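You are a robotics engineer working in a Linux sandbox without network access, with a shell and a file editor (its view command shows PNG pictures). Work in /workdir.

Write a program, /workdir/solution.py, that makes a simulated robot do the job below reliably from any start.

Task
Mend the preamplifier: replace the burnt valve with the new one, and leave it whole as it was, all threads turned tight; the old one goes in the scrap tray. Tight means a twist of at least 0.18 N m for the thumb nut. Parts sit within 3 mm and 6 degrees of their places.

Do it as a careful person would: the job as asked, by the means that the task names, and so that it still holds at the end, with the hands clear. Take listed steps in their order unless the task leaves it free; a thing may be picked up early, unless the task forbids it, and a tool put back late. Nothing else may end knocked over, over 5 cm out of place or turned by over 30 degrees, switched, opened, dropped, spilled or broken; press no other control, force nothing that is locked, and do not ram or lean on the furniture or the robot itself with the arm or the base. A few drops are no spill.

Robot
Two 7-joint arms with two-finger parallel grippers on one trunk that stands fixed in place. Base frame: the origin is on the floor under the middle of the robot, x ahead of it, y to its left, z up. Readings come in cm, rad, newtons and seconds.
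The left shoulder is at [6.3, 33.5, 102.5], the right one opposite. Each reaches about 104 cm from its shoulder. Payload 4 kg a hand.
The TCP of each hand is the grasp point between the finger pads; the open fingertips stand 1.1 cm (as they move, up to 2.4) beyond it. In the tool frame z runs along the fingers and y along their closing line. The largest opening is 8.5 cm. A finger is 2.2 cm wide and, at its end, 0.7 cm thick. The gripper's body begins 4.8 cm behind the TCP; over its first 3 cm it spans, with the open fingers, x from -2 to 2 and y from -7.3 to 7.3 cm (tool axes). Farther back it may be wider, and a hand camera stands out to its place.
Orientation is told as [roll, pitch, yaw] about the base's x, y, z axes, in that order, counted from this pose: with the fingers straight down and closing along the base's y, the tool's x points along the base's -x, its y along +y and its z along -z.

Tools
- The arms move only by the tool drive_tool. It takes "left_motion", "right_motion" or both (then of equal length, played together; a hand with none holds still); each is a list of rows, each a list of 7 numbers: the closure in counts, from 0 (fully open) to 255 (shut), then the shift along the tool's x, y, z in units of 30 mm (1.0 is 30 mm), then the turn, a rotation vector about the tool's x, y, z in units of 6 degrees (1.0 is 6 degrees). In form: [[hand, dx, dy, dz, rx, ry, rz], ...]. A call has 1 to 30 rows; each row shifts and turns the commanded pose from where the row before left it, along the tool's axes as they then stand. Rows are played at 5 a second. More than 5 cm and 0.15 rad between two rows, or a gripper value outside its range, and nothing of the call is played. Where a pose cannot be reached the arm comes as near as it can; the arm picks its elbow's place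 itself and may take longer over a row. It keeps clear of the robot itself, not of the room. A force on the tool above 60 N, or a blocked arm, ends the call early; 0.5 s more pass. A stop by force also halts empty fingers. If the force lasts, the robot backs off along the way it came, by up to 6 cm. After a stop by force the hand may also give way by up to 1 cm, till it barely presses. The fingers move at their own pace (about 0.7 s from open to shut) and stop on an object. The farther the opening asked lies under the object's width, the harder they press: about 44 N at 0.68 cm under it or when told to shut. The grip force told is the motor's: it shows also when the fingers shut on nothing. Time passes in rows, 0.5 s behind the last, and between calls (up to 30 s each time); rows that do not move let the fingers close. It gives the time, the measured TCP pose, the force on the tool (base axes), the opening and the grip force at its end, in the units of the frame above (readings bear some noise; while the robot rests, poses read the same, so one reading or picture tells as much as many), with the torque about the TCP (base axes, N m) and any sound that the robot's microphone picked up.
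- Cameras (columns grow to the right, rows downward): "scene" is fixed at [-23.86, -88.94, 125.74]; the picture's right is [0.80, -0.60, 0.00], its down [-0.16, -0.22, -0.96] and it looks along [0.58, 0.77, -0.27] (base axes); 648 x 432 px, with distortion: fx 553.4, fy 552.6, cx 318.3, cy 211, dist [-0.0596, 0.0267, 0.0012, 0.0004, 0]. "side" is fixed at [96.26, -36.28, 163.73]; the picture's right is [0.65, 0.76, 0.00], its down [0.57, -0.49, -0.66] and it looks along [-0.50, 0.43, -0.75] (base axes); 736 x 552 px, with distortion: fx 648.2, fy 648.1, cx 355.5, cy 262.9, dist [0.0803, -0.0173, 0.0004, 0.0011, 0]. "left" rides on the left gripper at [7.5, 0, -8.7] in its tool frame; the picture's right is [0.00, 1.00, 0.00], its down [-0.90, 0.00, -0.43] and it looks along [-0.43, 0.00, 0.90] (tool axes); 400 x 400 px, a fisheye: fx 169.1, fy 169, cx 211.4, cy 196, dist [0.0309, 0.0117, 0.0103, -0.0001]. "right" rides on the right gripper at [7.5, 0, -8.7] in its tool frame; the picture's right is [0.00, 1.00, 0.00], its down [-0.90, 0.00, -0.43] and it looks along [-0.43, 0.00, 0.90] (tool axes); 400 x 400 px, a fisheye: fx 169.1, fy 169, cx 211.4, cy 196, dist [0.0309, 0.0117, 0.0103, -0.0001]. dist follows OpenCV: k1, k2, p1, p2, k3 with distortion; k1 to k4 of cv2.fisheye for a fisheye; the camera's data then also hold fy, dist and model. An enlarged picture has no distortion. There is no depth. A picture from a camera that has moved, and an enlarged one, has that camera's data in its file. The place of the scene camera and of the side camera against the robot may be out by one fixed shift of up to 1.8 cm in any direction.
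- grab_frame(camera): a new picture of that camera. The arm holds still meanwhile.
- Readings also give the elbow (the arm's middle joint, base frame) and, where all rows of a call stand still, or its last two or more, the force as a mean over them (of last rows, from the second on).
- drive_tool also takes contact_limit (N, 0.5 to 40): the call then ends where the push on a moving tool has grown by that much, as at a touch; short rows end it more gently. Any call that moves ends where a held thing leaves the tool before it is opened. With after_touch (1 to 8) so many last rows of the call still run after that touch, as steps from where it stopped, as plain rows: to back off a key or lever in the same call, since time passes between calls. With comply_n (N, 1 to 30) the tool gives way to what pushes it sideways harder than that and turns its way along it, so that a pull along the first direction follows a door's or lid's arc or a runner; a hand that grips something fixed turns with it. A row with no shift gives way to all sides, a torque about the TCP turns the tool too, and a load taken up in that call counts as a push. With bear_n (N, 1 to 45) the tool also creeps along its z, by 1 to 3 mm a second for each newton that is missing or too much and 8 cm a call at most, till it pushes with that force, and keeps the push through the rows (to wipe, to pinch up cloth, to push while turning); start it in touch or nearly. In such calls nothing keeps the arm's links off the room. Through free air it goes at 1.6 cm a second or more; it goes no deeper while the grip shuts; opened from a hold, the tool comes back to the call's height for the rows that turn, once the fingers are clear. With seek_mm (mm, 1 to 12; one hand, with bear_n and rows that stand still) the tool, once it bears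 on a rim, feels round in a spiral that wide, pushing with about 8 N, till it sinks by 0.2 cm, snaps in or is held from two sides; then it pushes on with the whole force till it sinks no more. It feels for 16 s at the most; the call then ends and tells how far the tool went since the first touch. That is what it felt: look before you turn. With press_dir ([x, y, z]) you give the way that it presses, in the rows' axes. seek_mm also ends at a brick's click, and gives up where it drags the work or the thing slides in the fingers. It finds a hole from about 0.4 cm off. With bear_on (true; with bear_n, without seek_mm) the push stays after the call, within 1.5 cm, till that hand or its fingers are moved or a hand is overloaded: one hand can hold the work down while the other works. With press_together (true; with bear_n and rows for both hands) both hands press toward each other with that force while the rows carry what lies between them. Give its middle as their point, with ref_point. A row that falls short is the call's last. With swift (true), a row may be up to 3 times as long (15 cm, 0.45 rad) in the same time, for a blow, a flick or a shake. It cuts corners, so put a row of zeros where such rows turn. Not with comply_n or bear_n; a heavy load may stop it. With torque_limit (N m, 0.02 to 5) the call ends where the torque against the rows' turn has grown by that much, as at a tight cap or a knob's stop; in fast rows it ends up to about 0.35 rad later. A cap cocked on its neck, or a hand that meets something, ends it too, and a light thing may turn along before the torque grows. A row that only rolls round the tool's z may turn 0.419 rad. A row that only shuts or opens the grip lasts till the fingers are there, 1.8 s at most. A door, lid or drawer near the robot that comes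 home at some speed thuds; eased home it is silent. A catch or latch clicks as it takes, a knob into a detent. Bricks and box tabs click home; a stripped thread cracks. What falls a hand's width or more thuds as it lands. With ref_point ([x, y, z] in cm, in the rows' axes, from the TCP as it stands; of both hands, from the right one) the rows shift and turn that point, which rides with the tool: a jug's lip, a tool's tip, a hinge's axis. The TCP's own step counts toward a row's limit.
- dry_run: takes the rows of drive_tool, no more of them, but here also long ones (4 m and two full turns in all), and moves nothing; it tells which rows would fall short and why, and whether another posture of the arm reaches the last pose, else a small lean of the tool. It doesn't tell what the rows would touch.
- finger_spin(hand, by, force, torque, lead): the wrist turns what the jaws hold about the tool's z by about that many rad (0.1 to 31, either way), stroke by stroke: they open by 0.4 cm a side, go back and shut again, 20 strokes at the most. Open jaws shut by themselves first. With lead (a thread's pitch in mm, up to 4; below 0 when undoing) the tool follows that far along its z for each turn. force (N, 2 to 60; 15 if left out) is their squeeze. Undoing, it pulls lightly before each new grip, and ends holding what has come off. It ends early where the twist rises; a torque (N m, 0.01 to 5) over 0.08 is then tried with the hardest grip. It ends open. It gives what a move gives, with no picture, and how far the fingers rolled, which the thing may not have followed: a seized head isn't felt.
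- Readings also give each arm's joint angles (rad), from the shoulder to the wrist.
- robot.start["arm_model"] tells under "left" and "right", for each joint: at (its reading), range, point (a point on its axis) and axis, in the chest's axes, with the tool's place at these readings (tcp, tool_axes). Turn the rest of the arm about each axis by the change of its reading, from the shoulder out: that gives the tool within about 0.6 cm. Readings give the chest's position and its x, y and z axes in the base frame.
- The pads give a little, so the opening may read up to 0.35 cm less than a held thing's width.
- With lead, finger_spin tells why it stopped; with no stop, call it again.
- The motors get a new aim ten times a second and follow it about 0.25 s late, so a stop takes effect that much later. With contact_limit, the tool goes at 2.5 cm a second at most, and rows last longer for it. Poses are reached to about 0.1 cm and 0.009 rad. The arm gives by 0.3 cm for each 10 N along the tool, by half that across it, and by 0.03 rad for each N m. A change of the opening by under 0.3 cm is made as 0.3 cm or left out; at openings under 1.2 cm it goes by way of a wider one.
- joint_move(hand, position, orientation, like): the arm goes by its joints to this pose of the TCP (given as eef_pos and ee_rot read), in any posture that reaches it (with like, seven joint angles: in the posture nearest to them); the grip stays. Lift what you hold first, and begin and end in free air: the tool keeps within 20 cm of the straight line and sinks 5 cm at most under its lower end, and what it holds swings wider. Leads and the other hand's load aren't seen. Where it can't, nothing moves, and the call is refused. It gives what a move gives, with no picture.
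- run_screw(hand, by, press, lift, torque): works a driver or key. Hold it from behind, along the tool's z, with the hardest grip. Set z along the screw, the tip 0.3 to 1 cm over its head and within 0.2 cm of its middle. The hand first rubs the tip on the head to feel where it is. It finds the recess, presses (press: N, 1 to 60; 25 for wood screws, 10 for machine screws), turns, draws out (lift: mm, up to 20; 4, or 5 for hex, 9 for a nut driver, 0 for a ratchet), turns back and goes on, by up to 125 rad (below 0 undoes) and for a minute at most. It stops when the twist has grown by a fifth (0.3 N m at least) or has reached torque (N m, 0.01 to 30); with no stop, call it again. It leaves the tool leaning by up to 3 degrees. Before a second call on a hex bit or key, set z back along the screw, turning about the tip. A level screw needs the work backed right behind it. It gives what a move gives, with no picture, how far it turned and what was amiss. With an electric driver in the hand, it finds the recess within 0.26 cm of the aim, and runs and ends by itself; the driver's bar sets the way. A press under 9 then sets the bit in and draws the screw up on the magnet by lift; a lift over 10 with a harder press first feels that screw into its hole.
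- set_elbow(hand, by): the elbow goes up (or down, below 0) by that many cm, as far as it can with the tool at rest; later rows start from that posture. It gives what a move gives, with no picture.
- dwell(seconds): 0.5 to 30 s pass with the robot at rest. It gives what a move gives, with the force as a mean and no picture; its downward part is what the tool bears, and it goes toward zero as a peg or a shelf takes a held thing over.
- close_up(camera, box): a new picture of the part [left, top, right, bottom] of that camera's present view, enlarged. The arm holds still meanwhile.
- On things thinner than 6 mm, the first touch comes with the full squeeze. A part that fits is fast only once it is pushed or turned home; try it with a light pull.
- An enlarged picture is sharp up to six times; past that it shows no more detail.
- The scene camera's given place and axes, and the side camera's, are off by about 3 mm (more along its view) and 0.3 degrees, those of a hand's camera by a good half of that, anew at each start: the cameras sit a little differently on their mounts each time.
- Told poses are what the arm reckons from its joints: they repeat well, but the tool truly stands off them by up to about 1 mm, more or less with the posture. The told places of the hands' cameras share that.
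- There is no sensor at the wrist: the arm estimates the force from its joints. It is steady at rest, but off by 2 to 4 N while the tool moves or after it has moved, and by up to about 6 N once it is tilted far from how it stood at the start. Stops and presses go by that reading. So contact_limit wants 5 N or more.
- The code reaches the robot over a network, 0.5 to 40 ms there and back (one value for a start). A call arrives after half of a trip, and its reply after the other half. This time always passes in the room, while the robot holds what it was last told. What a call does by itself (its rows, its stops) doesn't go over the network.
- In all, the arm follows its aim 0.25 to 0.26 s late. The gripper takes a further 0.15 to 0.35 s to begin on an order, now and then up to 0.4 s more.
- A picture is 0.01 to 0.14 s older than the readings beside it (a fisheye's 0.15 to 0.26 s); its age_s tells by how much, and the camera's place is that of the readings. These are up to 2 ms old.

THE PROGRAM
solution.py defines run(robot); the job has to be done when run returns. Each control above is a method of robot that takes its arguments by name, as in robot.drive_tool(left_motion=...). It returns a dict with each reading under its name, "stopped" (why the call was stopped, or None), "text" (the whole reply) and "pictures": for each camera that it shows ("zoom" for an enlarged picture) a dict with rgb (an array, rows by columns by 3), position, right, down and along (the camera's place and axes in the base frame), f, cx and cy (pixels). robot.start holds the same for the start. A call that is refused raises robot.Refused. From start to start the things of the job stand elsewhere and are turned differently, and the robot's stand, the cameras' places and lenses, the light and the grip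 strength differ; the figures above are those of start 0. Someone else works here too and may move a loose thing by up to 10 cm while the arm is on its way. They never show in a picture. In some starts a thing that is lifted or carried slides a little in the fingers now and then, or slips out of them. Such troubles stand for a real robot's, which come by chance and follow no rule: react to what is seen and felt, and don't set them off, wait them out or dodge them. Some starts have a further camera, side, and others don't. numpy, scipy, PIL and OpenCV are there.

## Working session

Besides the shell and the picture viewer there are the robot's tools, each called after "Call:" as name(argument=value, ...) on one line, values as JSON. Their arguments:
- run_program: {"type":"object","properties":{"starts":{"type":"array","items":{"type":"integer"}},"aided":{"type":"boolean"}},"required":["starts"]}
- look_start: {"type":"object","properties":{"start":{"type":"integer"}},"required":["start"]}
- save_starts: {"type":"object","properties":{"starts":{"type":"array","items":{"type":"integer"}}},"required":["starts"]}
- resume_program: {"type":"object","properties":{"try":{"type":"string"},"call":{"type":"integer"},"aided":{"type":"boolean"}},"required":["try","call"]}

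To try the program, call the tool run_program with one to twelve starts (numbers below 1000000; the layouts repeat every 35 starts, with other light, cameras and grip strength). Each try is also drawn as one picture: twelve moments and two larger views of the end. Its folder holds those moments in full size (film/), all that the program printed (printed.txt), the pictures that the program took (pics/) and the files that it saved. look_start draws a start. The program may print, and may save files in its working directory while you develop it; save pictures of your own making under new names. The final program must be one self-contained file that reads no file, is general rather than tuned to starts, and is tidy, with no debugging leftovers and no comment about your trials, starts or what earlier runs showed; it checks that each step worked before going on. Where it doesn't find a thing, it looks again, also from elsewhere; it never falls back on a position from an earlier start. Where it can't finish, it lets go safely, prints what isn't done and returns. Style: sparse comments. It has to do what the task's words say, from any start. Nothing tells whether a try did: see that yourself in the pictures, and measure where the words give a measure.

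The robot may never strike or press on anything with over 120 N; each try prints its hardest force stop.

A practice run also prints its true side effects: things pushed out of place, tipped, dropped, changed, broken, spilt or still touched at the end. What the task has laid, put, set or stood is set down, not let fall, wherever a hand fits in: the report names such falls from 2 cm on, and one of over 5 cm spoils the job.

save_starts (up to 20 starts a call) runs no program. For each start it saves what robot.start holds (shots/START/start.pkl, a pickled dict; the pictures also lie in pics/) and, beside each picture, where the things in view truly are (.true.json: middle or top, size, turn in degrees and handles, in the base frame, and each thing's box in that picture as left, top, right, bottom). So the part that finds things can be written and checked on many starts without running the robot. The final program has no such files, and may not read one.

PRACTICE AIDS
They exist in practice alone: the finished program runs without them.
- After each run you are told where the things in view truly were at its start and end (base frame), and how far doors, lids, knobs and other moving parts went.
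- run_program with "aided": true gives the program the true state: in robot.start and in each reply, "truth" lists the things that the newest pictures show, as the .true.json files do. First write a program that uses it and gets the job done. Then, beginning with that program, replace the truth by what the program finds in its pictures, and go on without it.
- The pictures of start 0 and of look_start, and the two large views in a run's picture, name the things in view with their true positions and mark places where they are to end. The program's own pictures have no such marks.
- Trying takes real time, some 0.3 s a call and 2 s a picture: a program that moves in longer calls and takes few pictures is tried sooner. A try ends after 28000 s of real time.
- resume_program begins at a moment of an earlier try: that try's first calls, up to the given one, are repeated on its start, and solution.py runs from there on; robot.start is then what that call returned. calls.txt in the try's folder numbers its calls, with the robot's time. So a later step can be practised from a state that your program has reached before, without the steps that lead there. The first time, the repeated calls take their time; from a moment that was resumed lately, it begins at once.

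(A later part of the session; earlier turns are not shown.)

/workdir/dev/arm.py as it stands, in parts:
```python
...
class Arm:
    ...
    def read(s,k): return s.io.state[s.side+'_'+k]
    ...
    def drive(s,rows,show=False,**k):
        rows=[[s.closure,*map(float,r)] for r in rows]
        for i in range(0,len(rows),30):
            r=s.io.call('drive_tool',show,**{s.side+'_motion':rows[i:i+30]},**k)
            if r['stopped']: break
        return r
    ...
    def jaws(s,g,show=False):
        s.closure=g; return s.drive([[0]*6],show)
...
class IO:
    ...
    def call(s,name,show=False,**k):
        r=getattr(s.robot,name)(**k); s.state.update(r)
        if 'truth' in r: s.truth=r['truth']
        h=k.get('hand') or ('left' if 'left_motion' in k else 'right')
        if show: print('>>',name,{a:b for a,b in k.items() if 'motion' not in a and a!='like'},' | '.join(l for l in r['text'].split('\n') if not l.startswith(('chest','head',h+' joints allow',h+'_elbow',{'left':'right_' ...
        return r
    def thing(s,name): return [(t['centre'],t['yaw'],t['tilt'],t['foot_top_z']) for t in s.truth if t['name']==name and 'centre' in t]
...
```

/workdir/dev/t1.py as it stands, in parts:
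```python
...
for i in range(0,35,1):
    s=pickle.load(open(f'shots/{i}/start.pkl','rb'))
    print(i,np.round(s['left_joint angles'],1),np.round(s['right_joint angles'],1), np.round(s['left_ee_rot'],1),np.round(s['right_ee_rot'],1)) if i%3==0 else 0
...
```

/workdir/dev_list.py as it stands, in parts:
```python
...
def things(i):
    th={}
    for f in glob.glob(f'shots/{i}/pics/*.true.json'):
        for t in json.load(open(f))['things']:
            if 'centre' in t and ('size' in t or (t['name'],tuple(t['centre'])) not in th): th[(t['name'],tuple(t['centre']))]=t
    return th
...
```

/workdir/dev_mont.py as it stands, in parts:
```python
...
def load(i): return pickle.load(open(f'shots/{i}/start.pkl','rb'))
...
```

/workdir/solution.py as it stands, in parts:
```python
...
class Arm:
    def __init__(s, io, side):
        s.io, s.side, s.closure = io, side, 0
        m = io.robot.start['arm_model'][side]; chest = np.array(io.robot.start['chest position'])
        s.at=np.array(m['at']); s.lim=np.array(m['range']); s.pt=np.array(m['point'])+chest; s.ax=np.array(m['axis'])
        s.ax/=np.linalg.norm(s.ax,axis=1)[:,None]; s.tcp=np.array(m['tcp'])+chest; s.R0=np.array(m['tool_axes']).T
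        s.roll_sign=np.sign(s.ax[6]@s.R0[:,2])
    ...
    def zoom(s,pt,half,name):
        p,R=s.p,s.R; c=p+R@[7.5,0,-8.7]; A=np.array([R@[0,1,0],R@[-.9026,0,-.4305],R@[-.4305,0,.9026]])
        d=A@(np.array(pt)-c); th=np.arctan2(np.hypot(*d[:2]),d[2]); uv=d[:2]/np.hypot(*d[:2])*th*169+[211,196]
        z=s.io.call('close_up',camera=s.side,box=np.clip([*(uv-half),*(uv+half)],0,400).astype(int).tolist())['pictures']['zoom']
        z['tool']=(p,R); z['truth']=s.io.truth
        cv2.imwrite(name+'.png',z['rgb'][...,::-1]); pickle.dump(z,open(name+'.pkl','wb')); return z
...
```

Call:
resume_program(try="runs/013_start0", call=247, aided=true)

```text
start 0: the program ran to its end; ended at 1510 s after 622 calls; force stops 0; side effects: valve nut0 is still touched; picture: runs/016_start0/film.png
truly, at the start (base frame, cm): preamplifier chassis middle [56.8, 4.6, 84.1], turned -90.0 degrees; valve cage middle [54.9, 4.6, 85.4], turned -90.0 degrees; valve middle [54.9, 9.1, 85.0], turned -90.0 degrees; valve middle [54.9, 4.6, 85.0], turned -90.0 degrees; valve middle [61.3, -12.9, 80.9], turned -90.0 degrees; thumb nut middle [54.9, 12.8, 90.6], turned -90.0 degrees; thumb nut middle [54.9, -3.6, 90.6], turned -90.0 degrees; burnt valve middle [54.9, 0.1, 85.0], turned -90.0 degrees; scrap tray top [53.3, -22.6, 77.3], turned -90.0 degrees; scrap tray middle [53.3, -22.6, 78.4], turned -90.0 degrees
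truly, at the end (base frame, cm): preamplifier chassis middle [56.8, 4.6, 84.1], turned -90.0 degrees; valve cage middle [54.9, 4.6, 85.4], turned -90.0 degrees; valve middle [54.9, 9.1, 85.0], turned -90.0 degrees; valve middle [54.9, 4.6, 85.0], turned -90.0 degrees; valve middle [54.9, 0.1, 85.1], turned -90.0 degrees; thumb nut middle [54.9, 12.8, 90.6], turned 154.0 degrees; thumb nut middle [51.5, -12.4, 77.7], turned -95.0 degrees; burnt valve middle [53.5, -23.3, 78.8], turned 166.0 degrees; scrap tray top [53.3, -22.6, 77.3], turned -90.0 degrees; preamplifier service board middle [56.8, 4.6, 77.1], turned -90.0 degrees; cassette deck rewind button middle [74.5, 13.5, 82.6], slid to -0.0 (shut 0.0, open 0.2); cassette deck play button middle [74.5, 9.5, 82.6], slid to -0.0 (shut 0.0, open 0.2); cassette deck forward button middle [74.5, 5.5, 82.6], slid to -0.0 (shut 0.0, open 0.2); cassette deck power switch middle [75.9, 21.0, 83.5], turned to 0.0 degrees (shut 0.0, open 50.0); cassette deck stop button middle [74.5, 1.5, 82.6], slid to -0.0 (shut 0.0, open 0.2); cassette deck dub button middle [74.5, -2.5, 82.6], slid to -0.0 (shut 0.0, open 0.2)
truly, parts that move: cassette deck rewind button slides from 0 (shut) to 2 (open) mm: -0 at the start, -0 to -0 on the way, -0 at the end; cassette deck play button slides from 0 (shut) to 2 (open) mm: -0 at the start, -0 to -0 on the way, -0 at the end; cassette deck forward button slides from 0 (shut) to 2 (open) mm: -0 at the start, -0 to -0 on the way, -0 at the end; cassette deck power switch turns from 0 (shut) to 50 (open) degrees: 0 at the start, 0 to 0 on the way, 0 at the end; cassette deck stop button slides from 0 (shut) to 2 (open) mm: -0 at the start, -0 to -0 on the way, -0 at the end; cassette deck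 dub button slides from 0 (shut) to 2 (open) mm: -0 at the start, -0 to -0 on the way, -0 at the end
036 free 0.08 held 0.03 sd 0.04 diff -0.05 [-1.7, 0.3, -0.2] 144.0
0.02 0.055 0.054 free -0.00 held 0.06 sd 0.07 diff 0.06 [-2.6, 1.1, 0.0] 143.0
0.02 0.08 0.076 free -0.03 held 0.07 sd 0.04 diff 0.10 [-2.3, 0.8, -0.1] 142.0
0.02 0.097 0.097 free -0.04 held 0.08 sd 0.05 diff 0.12 [-1.6, 0.1, -0.4] 141.0
0.02 0.12 0.111 free -0.11 held 0.08 sd 0.06 diff 0.19 [-1.5, 0.2, -0.2] 140.0
0.04 0.16 0.153 free -0.05 held 0.16 sd 0.07 diff 0.21 [-1.1, -1.0, -0.2] 138.0
0.04 0.202 0.193 free -0.12 held 0.20 sd 0.03 diff 0.33 [-0.8, 1.0, -0.9] 136.0
0.04 0.237 0.23 free -0.06 held 0.23 sd 0.05 diff 0.28 [-1.1, 1.1, -0.2] 134.0
0.04 0.277 0.268 free -0.04 held 0.29 sd 0.05 diff 0.33 [-1.0, 2.2, 0.8] 132.0
0.04 0.317 0.307 free -0.11 held 0.34 sd 0.05 diff 0.44 [-1.7, 1.9, -1.2] 130.0
0.04 0.357 0.352 free -0.08 held 0.26 sd 0.05 diff 0.34 [-0.5, 2.5, -0.6] 129.0
0.04 0.397 0.389 free -0.10 held 0.25 sd 0.04 diff 0.36 [-1.8, 1.8, -1.5] 128.0
0.04 0.438 0.429 free -0.05 held 0.26 sd 0.03 diff 0.31 [-0.7, 1.6, -1.1] 127.0
-0.02 0.42 0.411 free -0.05 held 0.22 sd 0.02 diff 0.27 [-0.6, 1.4, -0.9] 126.0
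-0.02 0.403 0.394 free -0.07 held 0.26 sd 0.05 diff 0.33 [-0.3, 0.2, -0.3] 125.0
-0.02 0.382 0.373 free -0.07 held 0.18 sd 0.04 diff 0.25 [-0.7, 0.2, -0.8] 125.0
-0.02 0.364 0.361 free -0.07 held 0.09 sd 0.08 diff 0.16 [-0.1, 0.2, -0.7] 125.0
-0.02 0.34 0.34 free -0.03 held -0.15 sd 0.06 diff -0.12 [-0.1, -0.5, -0.6] 125.0
-0.02 0.322 0.322 free -0.04 held -0.20 sd 0.09 diff -0.16 [-0.6, 0.2, 0.6] 126.0
-0.04 0.281 0.28 free -0.11 held -0.25 sd 0.12 diff -0.15 [-1.1, 0.3, 1.0] 127.0
-0.04 0.242 0.247 free -0.09 held -0.24 sd 0.07 diff -0.15 [-0.9, 0.7, 1.3] 129.0
-0.04 0.202 0.207 free -0.04 held -0.36 sd 0.12 diff -0.32 [-1.2, -0.5, 0.2] 131.0
-0.04 0.164 0.167 free 0.01 held -0.34 sd 0.11 diff -0.35 [-0.4, -0.3, 0.0] 134.0
-0.04 0.121 0.125 free 0.05 held -0.23 sd 0.09 diff -0.28 [-0.2, 0.0, -0.8] 136.0
-0.04 0.083 0.082 free 0.05 held -0.21 sd 0.09 diff -0.25 [-1.5, 0.1, -1.4] 139.0
-0.04 0.043 0.041 free 0.04 held -0.21 sd 0.09 diff -0.26 [-3.0, 1.0, 0.4] 141.0
-0.04 0.005 0.001 free 0.01 held -0.12 sd 0.11 diff -0.14 [-1.3, 1.8, -2.1] 144.0
-0.04 -0.037 -0.037 free -0.06 held -0.14 sd 0.09 diff -0.08 [-0.4, 1.3, -0.3] 146.0
-0.04 -0.077 -0.081 free -0.11 held -0.18 sd 0.05 diff -0.07 [-4.5, 0.4, -1.1] 149.0
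-0.04 -0.117 -0.118 free -0.09 held -0.12 sd 0.07 diff -0.03 [-0.9, 1.3, -1.2] 151.0
-0.04 -0.16 -0.16 free -0.15 held -0.01 sd 0.05 diff 0.14 [-0.3, 2.3, 0.7] 154.0
```

```bash
cd /workdir; cat > dev/e1.py <<'E'
def run(robot):
    io=IO(robot); a=Arm(io,'left')
    def sh(r): print({k:v for k,v in r.items() if k in('stopped','heard','fingers rolled','strokes','left_ft_torque','left_force','left_gripper_width')},a.read('ee_rot'),io.thing('thumb nut')[0],io.thing('preamplifier chassis')[0][:2])
    for t in(.5,.5,.8):
        sh(io.call('finger_spin',hand='left',by=12,force=20,lead=1.0,torque=t))
    a.jaws(255)
    for i in range(10):
        sh(a.drive([[0,0,0,0,0,np.degrees(.1)/6]]*2))
    for i in range(14):
        sh(a.drive([[0,0,0,0,0,-np.degrees(.08)/6]]))
E
cat dev/arm.py dev/e1.py > solution.py
```

```text
(no output)
```

Call:
resume_program(try="runs/013_start0", call=246, aided=true)

```text
start 0: the program ran to its end; ended at 993 s after 28 calls; force stops 0; side effects: valve nut0 is still touched; picture: runs/017_start0/film.png
truly, at the start (base frame, cm): preamplifier chassis middle [56.8, 4.6, 84.1], turned -90.0 degrees; valve cage middle [54.9, 4.6, 85.4], turned -90.0 degrees; valve middle [54.9, 9.1, 85.0], turned -90.0 degrees; valve middle [54.9, 4.6, 85.0], turned -90.0 degrees; valve middle [61.3, -12.9, 80.9], turned -90.0 degrees; thumb nut middle [54.9, 12.8, 90.6], turned -90.0 degrees; thumb nut middle [54.9, -3.6, 90.6], turned -90.0 degrees; burnt valve middle [54.9, 0.1, 85.0], turned -90.0 degrees; scrap tray top [53.3, -22.6, 77.3], turned -90.0 degrees; scrap tray middle [53.3, -22.6, 78.4], turned -90.0 degrees
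truly, at the end (base frame, cm): preamplifier chassis middle [56.8, 4.6, 84.1], turned -90.0 degrees; clamp bar middle [54.9, 4.6, 89.0], turned -90.0 degrees; valve cage middle [54.9, 4.6, 85.4], turned -90.0 degrees; valve middle [54.9, 9.1, 85.0], turned -90.0 degrees; valve middle [54.9, 4.6, 85.0], turned -90.0 degrees; valve middle [54.9, 0.1, 85.1], turned -90.0 degrees; thumb nut middle [54.9, 12.8, 90.6], turned 149.0 degrees; thumb nut middle [51.5, -12.4, 77.7], turned -95.0 degrees; burnt valve middle [53.5, -23.3, 78.8], turned 165.0 degrees; scrap tray top [53.3, -22.6, 77.3], turned -90.0 degrees; preamplifier service board middle [56.8, 4.6, 77.1], turned -90.0 degrees; cassette deck rewind button middle [74.5, 13.5, 82.6], slid to -0.0 (shut 0.0, open 0.2); cassette deck play button middle [74.5, 9.5, 82.6], slid to -0.0 (shut 0.0, open 0.2); cassette deck forward button middle [74.5, 5.5, 82.6], slid to -0.0 (shut 0.0, open 0.2); cassette deck power switch middle [75.9, 21.0, 83.5], turned to 0.0 degrees (shut 0.0, open 50.0); cassette deck stop button middle [74.5, 1.5, 82.6], slid to -0.0 (shut 0.0, open 0.2)
truly, parts that move: cassette deck stop button slides from 0 (shut) to 2 (open) mm: -0 at the start, -0 to -0 on the way, -0 at the end; cassette deck dub button slides from 0 (shut) to 2 (open) mm: -0 at the start, -0 to -0 on the way, -0 at the end; cassette deck forward button slides from 0 (shut) to 2 (open) mm: -0 at the start, -0 to -0 on the way, -0 at the end; cassette deck play button slides from 0 (shut) to 2 (open) mm: -0 at the start, -0 to -0 on the way, -0 at the end; cassette deck input knob turns from 0 (shut) to 270 (open) degrees: 162 at the start, 162 to 162 on the way, 162 at the end; cable tester test button slides from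 0 (shut) to 2 (open) mm: -0 at the start, -0 to -0 on the way, -0 at the end; cassette deck power switch turns from 0 (shut) to 50 (open) degrees: 0 at the start, 0 to 0 on the way, 0 at the end; disc writer verify button slides from 0 (shut) to 2 (open) mm: -0 at the start, -0 to -0 on the way, -0 at the end
t_torque': [0.07, -0.23, -0.32], 'left_gripper_width': 2.6} [0.002, -0.007, -0.979] ([54.9, 12.9, 90.6], 128.0, 0, [89.8, 91.4]) ([56.8, 4.7, 84.1], -90.0)
{'stopped': None, 'left_force': [1.9, -0.8, 0.9], 'left_ft_torque': [0.14, -0.33, -0.23], 'left_gripper_width': 2.6} [0.004, -0.007, -0.903] ([54.9, 12.9, 90.6], 129.0, 0, [89.8, 91.4]) ([56.8, 4.7, 84.1], -90.0)
{'stopped': None, 'left_force': [1.2, 0.5, 1.6], 'left_ft_torque': [0.15, -0.13, -0.17], 'left_gripper_width': 2.6} [0.002, -0.003, -0.819] ([54.9, 12.9, 90.6], 129.0, 0, [89.8, 91.4]) ([56.8, 4.7, 84.1], -90.0)
{'stopped': None, 'left_force': [1.0, 1.0, 0.5], 'left_ft_torque': [0.14, -0.12, -0.08], 'left_gripper_width': 2.57} [0.0, -0.005, -0.735] ([54.9, 12.8, 90.6], 129.0, 0, [89.8, 91.4]) ([56.8, 4.7, 84.1], -90.0)
{'stopped': None, 'left_force': [2.3, 2.2, 1.2], 'left_ft_torque': [-0.11, 0.06, 0.06], 'left_gripper_width': 2.51} [0.002, -0.005, -0.654] ([54.9, 12.8, 90.6], 129.0, 0, [89.8, 91.4]) ([56.8, 4.7, 84.1], -90.0)
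{'stopped': None, 'left_force': [-0.2, 1.0, 0.2], 'left_ft_torque': [0.14, -0.24, 0.18], 'left_gripper_width': 2.45} [-0.003, -0.003, -0.565] ([54.9, 12.8, 90.6], 129.0, 0, [89.8, 91.4]) ([56.8, 4.7, 84.1], -90.0)
{'stopped': None, 'left_force': [1.7, 2.5, 1.3], 'left_ft_torque': [0.07, 0.01, -0.32], 'left_gripper_width': 2.39} [0.0, -0.005, -0.499] ([54.9, 12.8, 90.6], 129.0, 0, [89.8, 91.4]) ([56.8, 4.7, 84.1], -90.0)
{'stopped': None, 'left_force': [0.3, 1.2, 1.1], 'left_ft_torque': [0.12, -0.1, -0.54], 'left_gripper_width': 2.45} [0.002, -0.005, -0.436] ([54.9, 12.8, 90.6], 130.0, 0, [89.8, 91.4]) ([56.8, 4.6, 84.1], -90.0)
{'stopped': None, 'left_force': [0.8, -0.4, -0.3], 'left_ft_torque': [-0.03, -0.07, -0.49], 'left_gripper_width': 2.45} [-0.002, -0.003, -0.349] ([54.9, 12.8, 90.6], 135.0, 0, [89.8, 91.4]) ([56.8, 4.6, 84.1], -90.0)
{'stopped': None, 'left_force': [0.1, -0.9, -0.5], 'left_ft_torque': [0.06, -0.08, -0.47], 'left_gripper_width': 2.45} [-0.002, -0.004, -0.269] ([54.9, 12.8, 90.6], 139.0, 0, [89.8, 91.4]) ([56.8, 4.6, 84.1], -90.0)
{'stopped': None, 'left_force': [0.4, -1.9, -1.5], 'left_ft_torque': [0.33, 0.09, -0.34], 'left_gripper_width': 2.45} [0.0, -0.005, -0.185] ([54.9, 12.8, 90.6], 144.0, 0, [89.8, 91.4]) ([56.8, 4.6, 84.1], -90.0)
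{'stopped': None, 'left_force': [-0.8, 0.7, -0.8], 'left_ft_torque': [-0.2, 0.02, -0.42], 'left_gripper_width': 2.45} [-0.002, -0.002, -0.101] ([54.9, 12.8, 90.6], 149.0, 0, [89.8, 91.4]) ([56.8, 4.6, 84.1], -90.0)
```

```bash
cd /workdir; head -16 runs/017_start0/printed.txt | sed "s/'//g; s/left_//g; s/, /,/g" | cut -c1-260
```

```text
{stopped: the twist at the wrist rose to the torque asked for,force: [-1.1,-1.0,0.2],ft_torque: [0.0,-0.15,-0.11],gripper_width: 3.6,fingers rolled: 7.645,strokes: 5} [0.0,0.01,1.904] ([54.9,12.8,90.6],133.0,0,[89.8,91.4]) ([56.8,4.6,84.1],-90.0)
{stopped: the twist at the wrist rose to the torque asked for,force: [-0.6,-0.5,-0.4],ft_torque: [0.03,-0.14,0.0],gripper_width: 3.63,fingers rolled: 0.017,strokes: 2} [0.002,0.012,1.853] ([54.9,12.8,90.6],132.0,0,[89.8,91.4]) ([56.8,4.6,84.1],-90.0)
{stopped: it turns too hard,or the strokes slip,at about 0.72 N m,force: [-1.7,1.5,-0.7],ft_torque: [-0.27,-0.2,-0.1],gripper_width: 3.63,fingers rolled: 10.612,strokes: 6} [-0.003,0.002,0.002] ([54.9,12.8,90.6],128.0,0,[89.8,91.4]) ([56.8,4.6,84.1],-90.0)
{stopped: None,force: [-0.7,0.3,-0.9],ft_torque: [-0.11,0.0,0.06],gripper_width: 2.6} [-0.004,0.002,-0.194] ([54.9,12.8,90.6],128.0,0,[89.8,91.4]) ([56.8,4.6,84.1],-90.0)
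{stopped: None,force: [-0.3,1.0,-1.1],ft_torque: [-0.26,0.12,-0.07],gripper_width: 2.48} [-0.002,0.002,-0.4] ([54.9,12.8,90.6],128.0,0,[89.8,91.4]) ([56.8,4.6,84.1],-90.0)
{stopped: None,force: [-1.8,0.6,0.0],ft_torque: [-0.27,-0.11,0.61],gripper_width: 2.45} [-0.002,0.002,-0.576] ([54.9,12.8,90.6],128.0,0,[89.8,91.4]) ([56.8,4.6,84.1],-90.0)
{stopped: None,force: [-1.6,-1.9,-2.0],ft_torque: [-0.18,0.12,0.28],gripper_width: 2.57} [-0.002,0.002,-0.784] ([54.9,12.8,90.6],127.0,0,[89.8,91.4]) ([56.8,4.6,84.1],-90.0)
{stopped: None,force: [-3.3,-0.2,-0.4],ft_torque: [-0.07,-0.01,0.0],gripper_width: 2.6} [-0.005,-0.002,-0.99] ([54.9,12.8,90.6],127.0,0,[89.8,91.4]) ([56.8,4.6,84.1],-90.0)
{stopped: None,force: [-4.3,-2.7,0.0],ft_torque: [0.06,-0.08,-0.29],gripper_width: 2.48} [-0.004,-0.005,-1.199] ([54.9,12.8,90.6],127.0,0,[89.8,91.4]) ([56.8,4.6,84.1],-90.0)
{stopped: None,force: [-1.1,-4.3,-0.5],ft_torque: [0.04,-0.1,-0.26],gripper_width: 2.48} [-0.003,-0.009,-1.204] ([54.9,12.8,90.6],127.0,0,[89.8,91.4]) ([56.8,4.6,84.1],-90.0)
{stopped: None,force: [-0.1,-3.3,0.1],ft_torque: [0.03,-0.2,-0.24],gripper_width: 2.48} [-0.003,-0.007,-1.208] ([54.9,12.8,90.6],127.0,0,[89.8,91.4]) ([56.8,4.6,84.1],-90.0)
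{stopped: None,force: [2.5,-4.6,0.6],ft_torque: [-0.02,-0.12,-0.28],gripper_width: 2.48} [-0.002,-0.01,-1.211] ([54.9,12.8,90.6],128.0,0,[89.8,91.4]) ([56.8,4.7,84.1],-90.0)
{stopped: None,force: [4.0,-3.7,0.8],ft_torque: [0.03,-0.2,-0.36],gripper_width: 2.48} [0.0,-0.012,-1.211] ([54.9,12.9,90.6],128.0,0,[89.8,91.4]) ([56.8,4.7,84.1],-90.0)
{stopped: None,force: [3.7,-0.9,-0.4],ft_torque: [-0.17,-0.25,-0.61],gripper_width: 2.51} [0.0,-0.009,-1.147] ([54.9,12.9,90.6],128.0,0,[89.8,91.4]) ([56.8,4.7,84.1],-90.0)
{stopped: None,force: [2.4,-1.5,0.8],ft_torque: [0.07,-0.19,-0.53],gripper_width: 2.57} [0.002,-0.009,-1.065] ([54.9,12.9,90.6],128.0,0,[89.8,91.4]) ([56.8,4.7,84.1],-90.0)
{stopped: None,force: [2.5,0.3,1.7],ft_torque: [0.07,-0.23,-0.32],gripper_width: 2.6} [0.002,-0.007,-0.979] ([54.9,12.9,90.6],128.0,0,[89.8,91.4]) ([56.8,4.7,84.1],-90.0)
```

```bash
cd /workdir
mkdir -p src; cat > src/10_base.py <<'E'
"""Replace the preamplifier's burnt valve. Lengths are in cm, angles in rad, poses are 4x4 matrices."""
import itertools
import re

import cv2
import numpy as np
from scipy.optimize import least_squares
from scipy.spatial.transform import Rotation

# The amplifier's frame lies on the mat midway between the studs: x to the right, y away from the robot.
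# A part's frame lies at the middle of its top.
STUD_X, STUD_TOP, DECK_TOP, SOCKET_TOP = 8.2, 14.4, 4.0, 5.3
SOCKET_X = (-4.5, 0.0, 4.5)
BOARD_Y = 1.9

UP = np.array([0.0, 0.0, 1.0])
DOWN = np.diag([-1.0, 1.0, -1.0])


class Trouble(Exception):
    """A step did not work."""


def turn(vector):
    return cv2.Rodrigues(np.asarray(vector, float))[0]


def turn_of(R):
    return Rotation.from_matrix(R).as_rotvec()


def wrap(angle):
    return (angle + np.pi) % (2 * np.pi) - np.pi


def pose(p=(0, 0, 0), R=None):
    T = np.eye(4)
    T[:3, 3] = p
    if R is not None:
        T[:3, :3] = R
    return T


def shift(x=0.0, y=0.0, z=0.0):
    return pose((x, y, z))


def yawed(angle):
    return pose(R=turn(UP * angle))


def pitched(angle):
    return pose(R=turn((0, angle, 0)))


def yaw_of(T):
    return np.arctan2(T[1, 0] - T[0, 1], T[0, 0] + T[1, 1])


def apply(T, points):
    return np.asarray(points, float) @ T[:3, :3].T + T[:3, 3]


def gap(A, B):
    """Distance and angle between two poses."""
    return np.linalg.norm(A[:3, 3] - B[:3, 3]), np.linalg.norm(turn_of(A[:3, :3].T @ B[:3, :3]))


inv = np.linalg.inv

E
cat > src/20_view.py <<'E'

class View:
    """A picture with its camera; `error` is the camera's shift and turn on its mount."""

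    def __init__(self, picture, error=np.zeros(6), hand=()):
        self.picture, self.rgb, self.hand = picture, picture['rgb'], hand
        axes = np.array([picture['right'], picture['down'], picture['along']], float)
        self.eye = picture['position'] + error[:3] @ axes
        self.axes = turn(error[3:]) @ axes
        self.tensors, self.clear = {}, None

    def project(self, points):
        pic = self.picture
        d = (points - self.eye) @ self.axes.T
        side = np.hypot(d[..., 0], d[..., 1]) + 1e-9
        if pic.get('model') == 'fisheye':
            angle = np.arctan2(side, d[..., 2])
            radius = angle * np.polyval([*pic['dist'][::-1], 1], np.minimum(angle, 1.4) ** 2)
        else:
            radius = side / np.maximum(d[..., 2], 1e-3)
            if 'dist' in pic:
                radius = radius * np.polyval([*pic['dist'][1::-1], 1], np.minimum(radius, 1.5) ** 2)
        return d[..., :2] * (radius / side)[..., None] * (pic['f'], pic.get('fy', pic['f'])) + (pic['cx'], pic['cy'])

    def ray(self, pixel):
        """Direction of a pixel in an enlarged picture."""
        pic = self.picture
        d = np.array([pixel[0] - pic['cx'], pixel[1] - pic['cy'], pic['f']]) @ self.axes
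        return d / np.linalg.norm(d)

    @staticmethod
    def sample(image, pixels):
        return cv2.remap(image, pixels.astype(np.float32), None, cv2.INTER_LINEAR)

    def mask(self):
        """1 where the picture shows the room, 0 where the hand is in the way."""
        if self.clear is None:
            self.clear = np.ones(self.rgb.shape[:2], np.float32)
            for corners in self.hand:
                hull = cv2.convexHull(np.clip(self.project(corners), -2e4, 2e4).astype(np.int32))
                cv2.fillConvexPoly(self.clear, hull, 0)
        return self.clear

    def colours(self, points):
        """Colours at an (n, m, 3) array of points, and whether these are in sight."""
        pixels = self.project(points)
        return self.sample(self.rgb.astype(np.float32), pixels), self.sample(self.mask(), pixels) > 0.9

    def edge_strength(self, pixels, along, blur):
        """Contrast of edges that run in the given directions at the given pixels."""
        if blur not in self.tensors:
            r, g, b = np.log(cv2.GaussianBlur(self.rgb.astype(np.float32), (0, 0), blur) + 20).transpose(2, 0, 1)
            channels = np.dstack([(r + g + b) / 3, 0.8 * (r - b), 0.8 * (r - g)])
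            gx, gy = (cv2.Scharr(channels, -1, *d, scale=2.5 * blur / 32) for d in ((1, 0), (0, 1)))
            tensor = np.dstack([(gx * gx).sum(2), (gx * gy).sum(2), (gy * gy).sum(2)])
            self.tensors[blur] = tensor * self.mask()[..., None]
        xx, xy, yy = self.sample(self.tensors[blur], pixels).transpose(2, 0, 1)
        tx, ty = (along / (np.linalg.norm(along, axis=-1, keepdims=True) + 1e-9)).transpose(2, 0, 1)
        lengthwise = np.maximum(xx * tx * tx + 2 * xy * tx * ty + yy * ty * ty, 0)
        return np.maximum(np.sqrt(np.maximum(xx + yy - lengthwise, 0)) - np.sqrt(lengthwise), 0)


def blueness(rgb):
    r, g, b = np.moveaxis(rgb, -1, 0)
    return np.clip((np.minimum(g, b) - r) / (g + 15) / 0.08, 0, 1) * (b < 1.7 * g)


def redness(rgb):
    r, g, b = np.moveaxis(rgb, -1, 0)
    return np.clip(((r - np.maximum(g, b)) / (r + 15) - 0.5) / 0.12, 0, 1) * (g < 1.3 * b + 5)


def plane(frame, xs, ys, z=0.0):
    return apply(frame, np.stack([*np.meshgrid(xs, ys), np.full((len(ys), len(xs)), z)], -1))

E
cat > dev/t3.py <<'E'
import pickle,sys
exec(open('src/10_base.py').read()+open('src/20_view.py').read())
sys.path.insert(0,'.'); from dev_list import things
rows=[]
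for i in [int(a) for a in sys.argv[1:]]:
    s=pickle.load(open(f'shots/{i}/start.pkl','rb')); ch=[t for k,t in things(i).items() if k[0]=='preamplifier chassis'][0]
    B=shift(*ch['centre'][:2],76.9)@yawed(np.radians(ch['yaw'])); r=[]
    for c in('left','right','scene'):
        col,ok=View(s['pictures'][c]).colours(plane(B,np.arange(-45,45,.3),np.arange(16,-16,-.3)))
        r+=[col,np.dstack([redness(col),blueness(col)*.6,blueness(col)])*255]
    rows.append(np.hstack(r).astype(np.uint8)); cv2.putText(rows[-1],str(i),(2,14),0,.5,(255,255,0),1)
cv2.imwrite('v/m.png',np.vstack(rows)[...,::-1])
E
python3 dev/t3.py 0 3 5 9 13 16 18 22 25 28 32 53 2013
```

```text
(no output)
```

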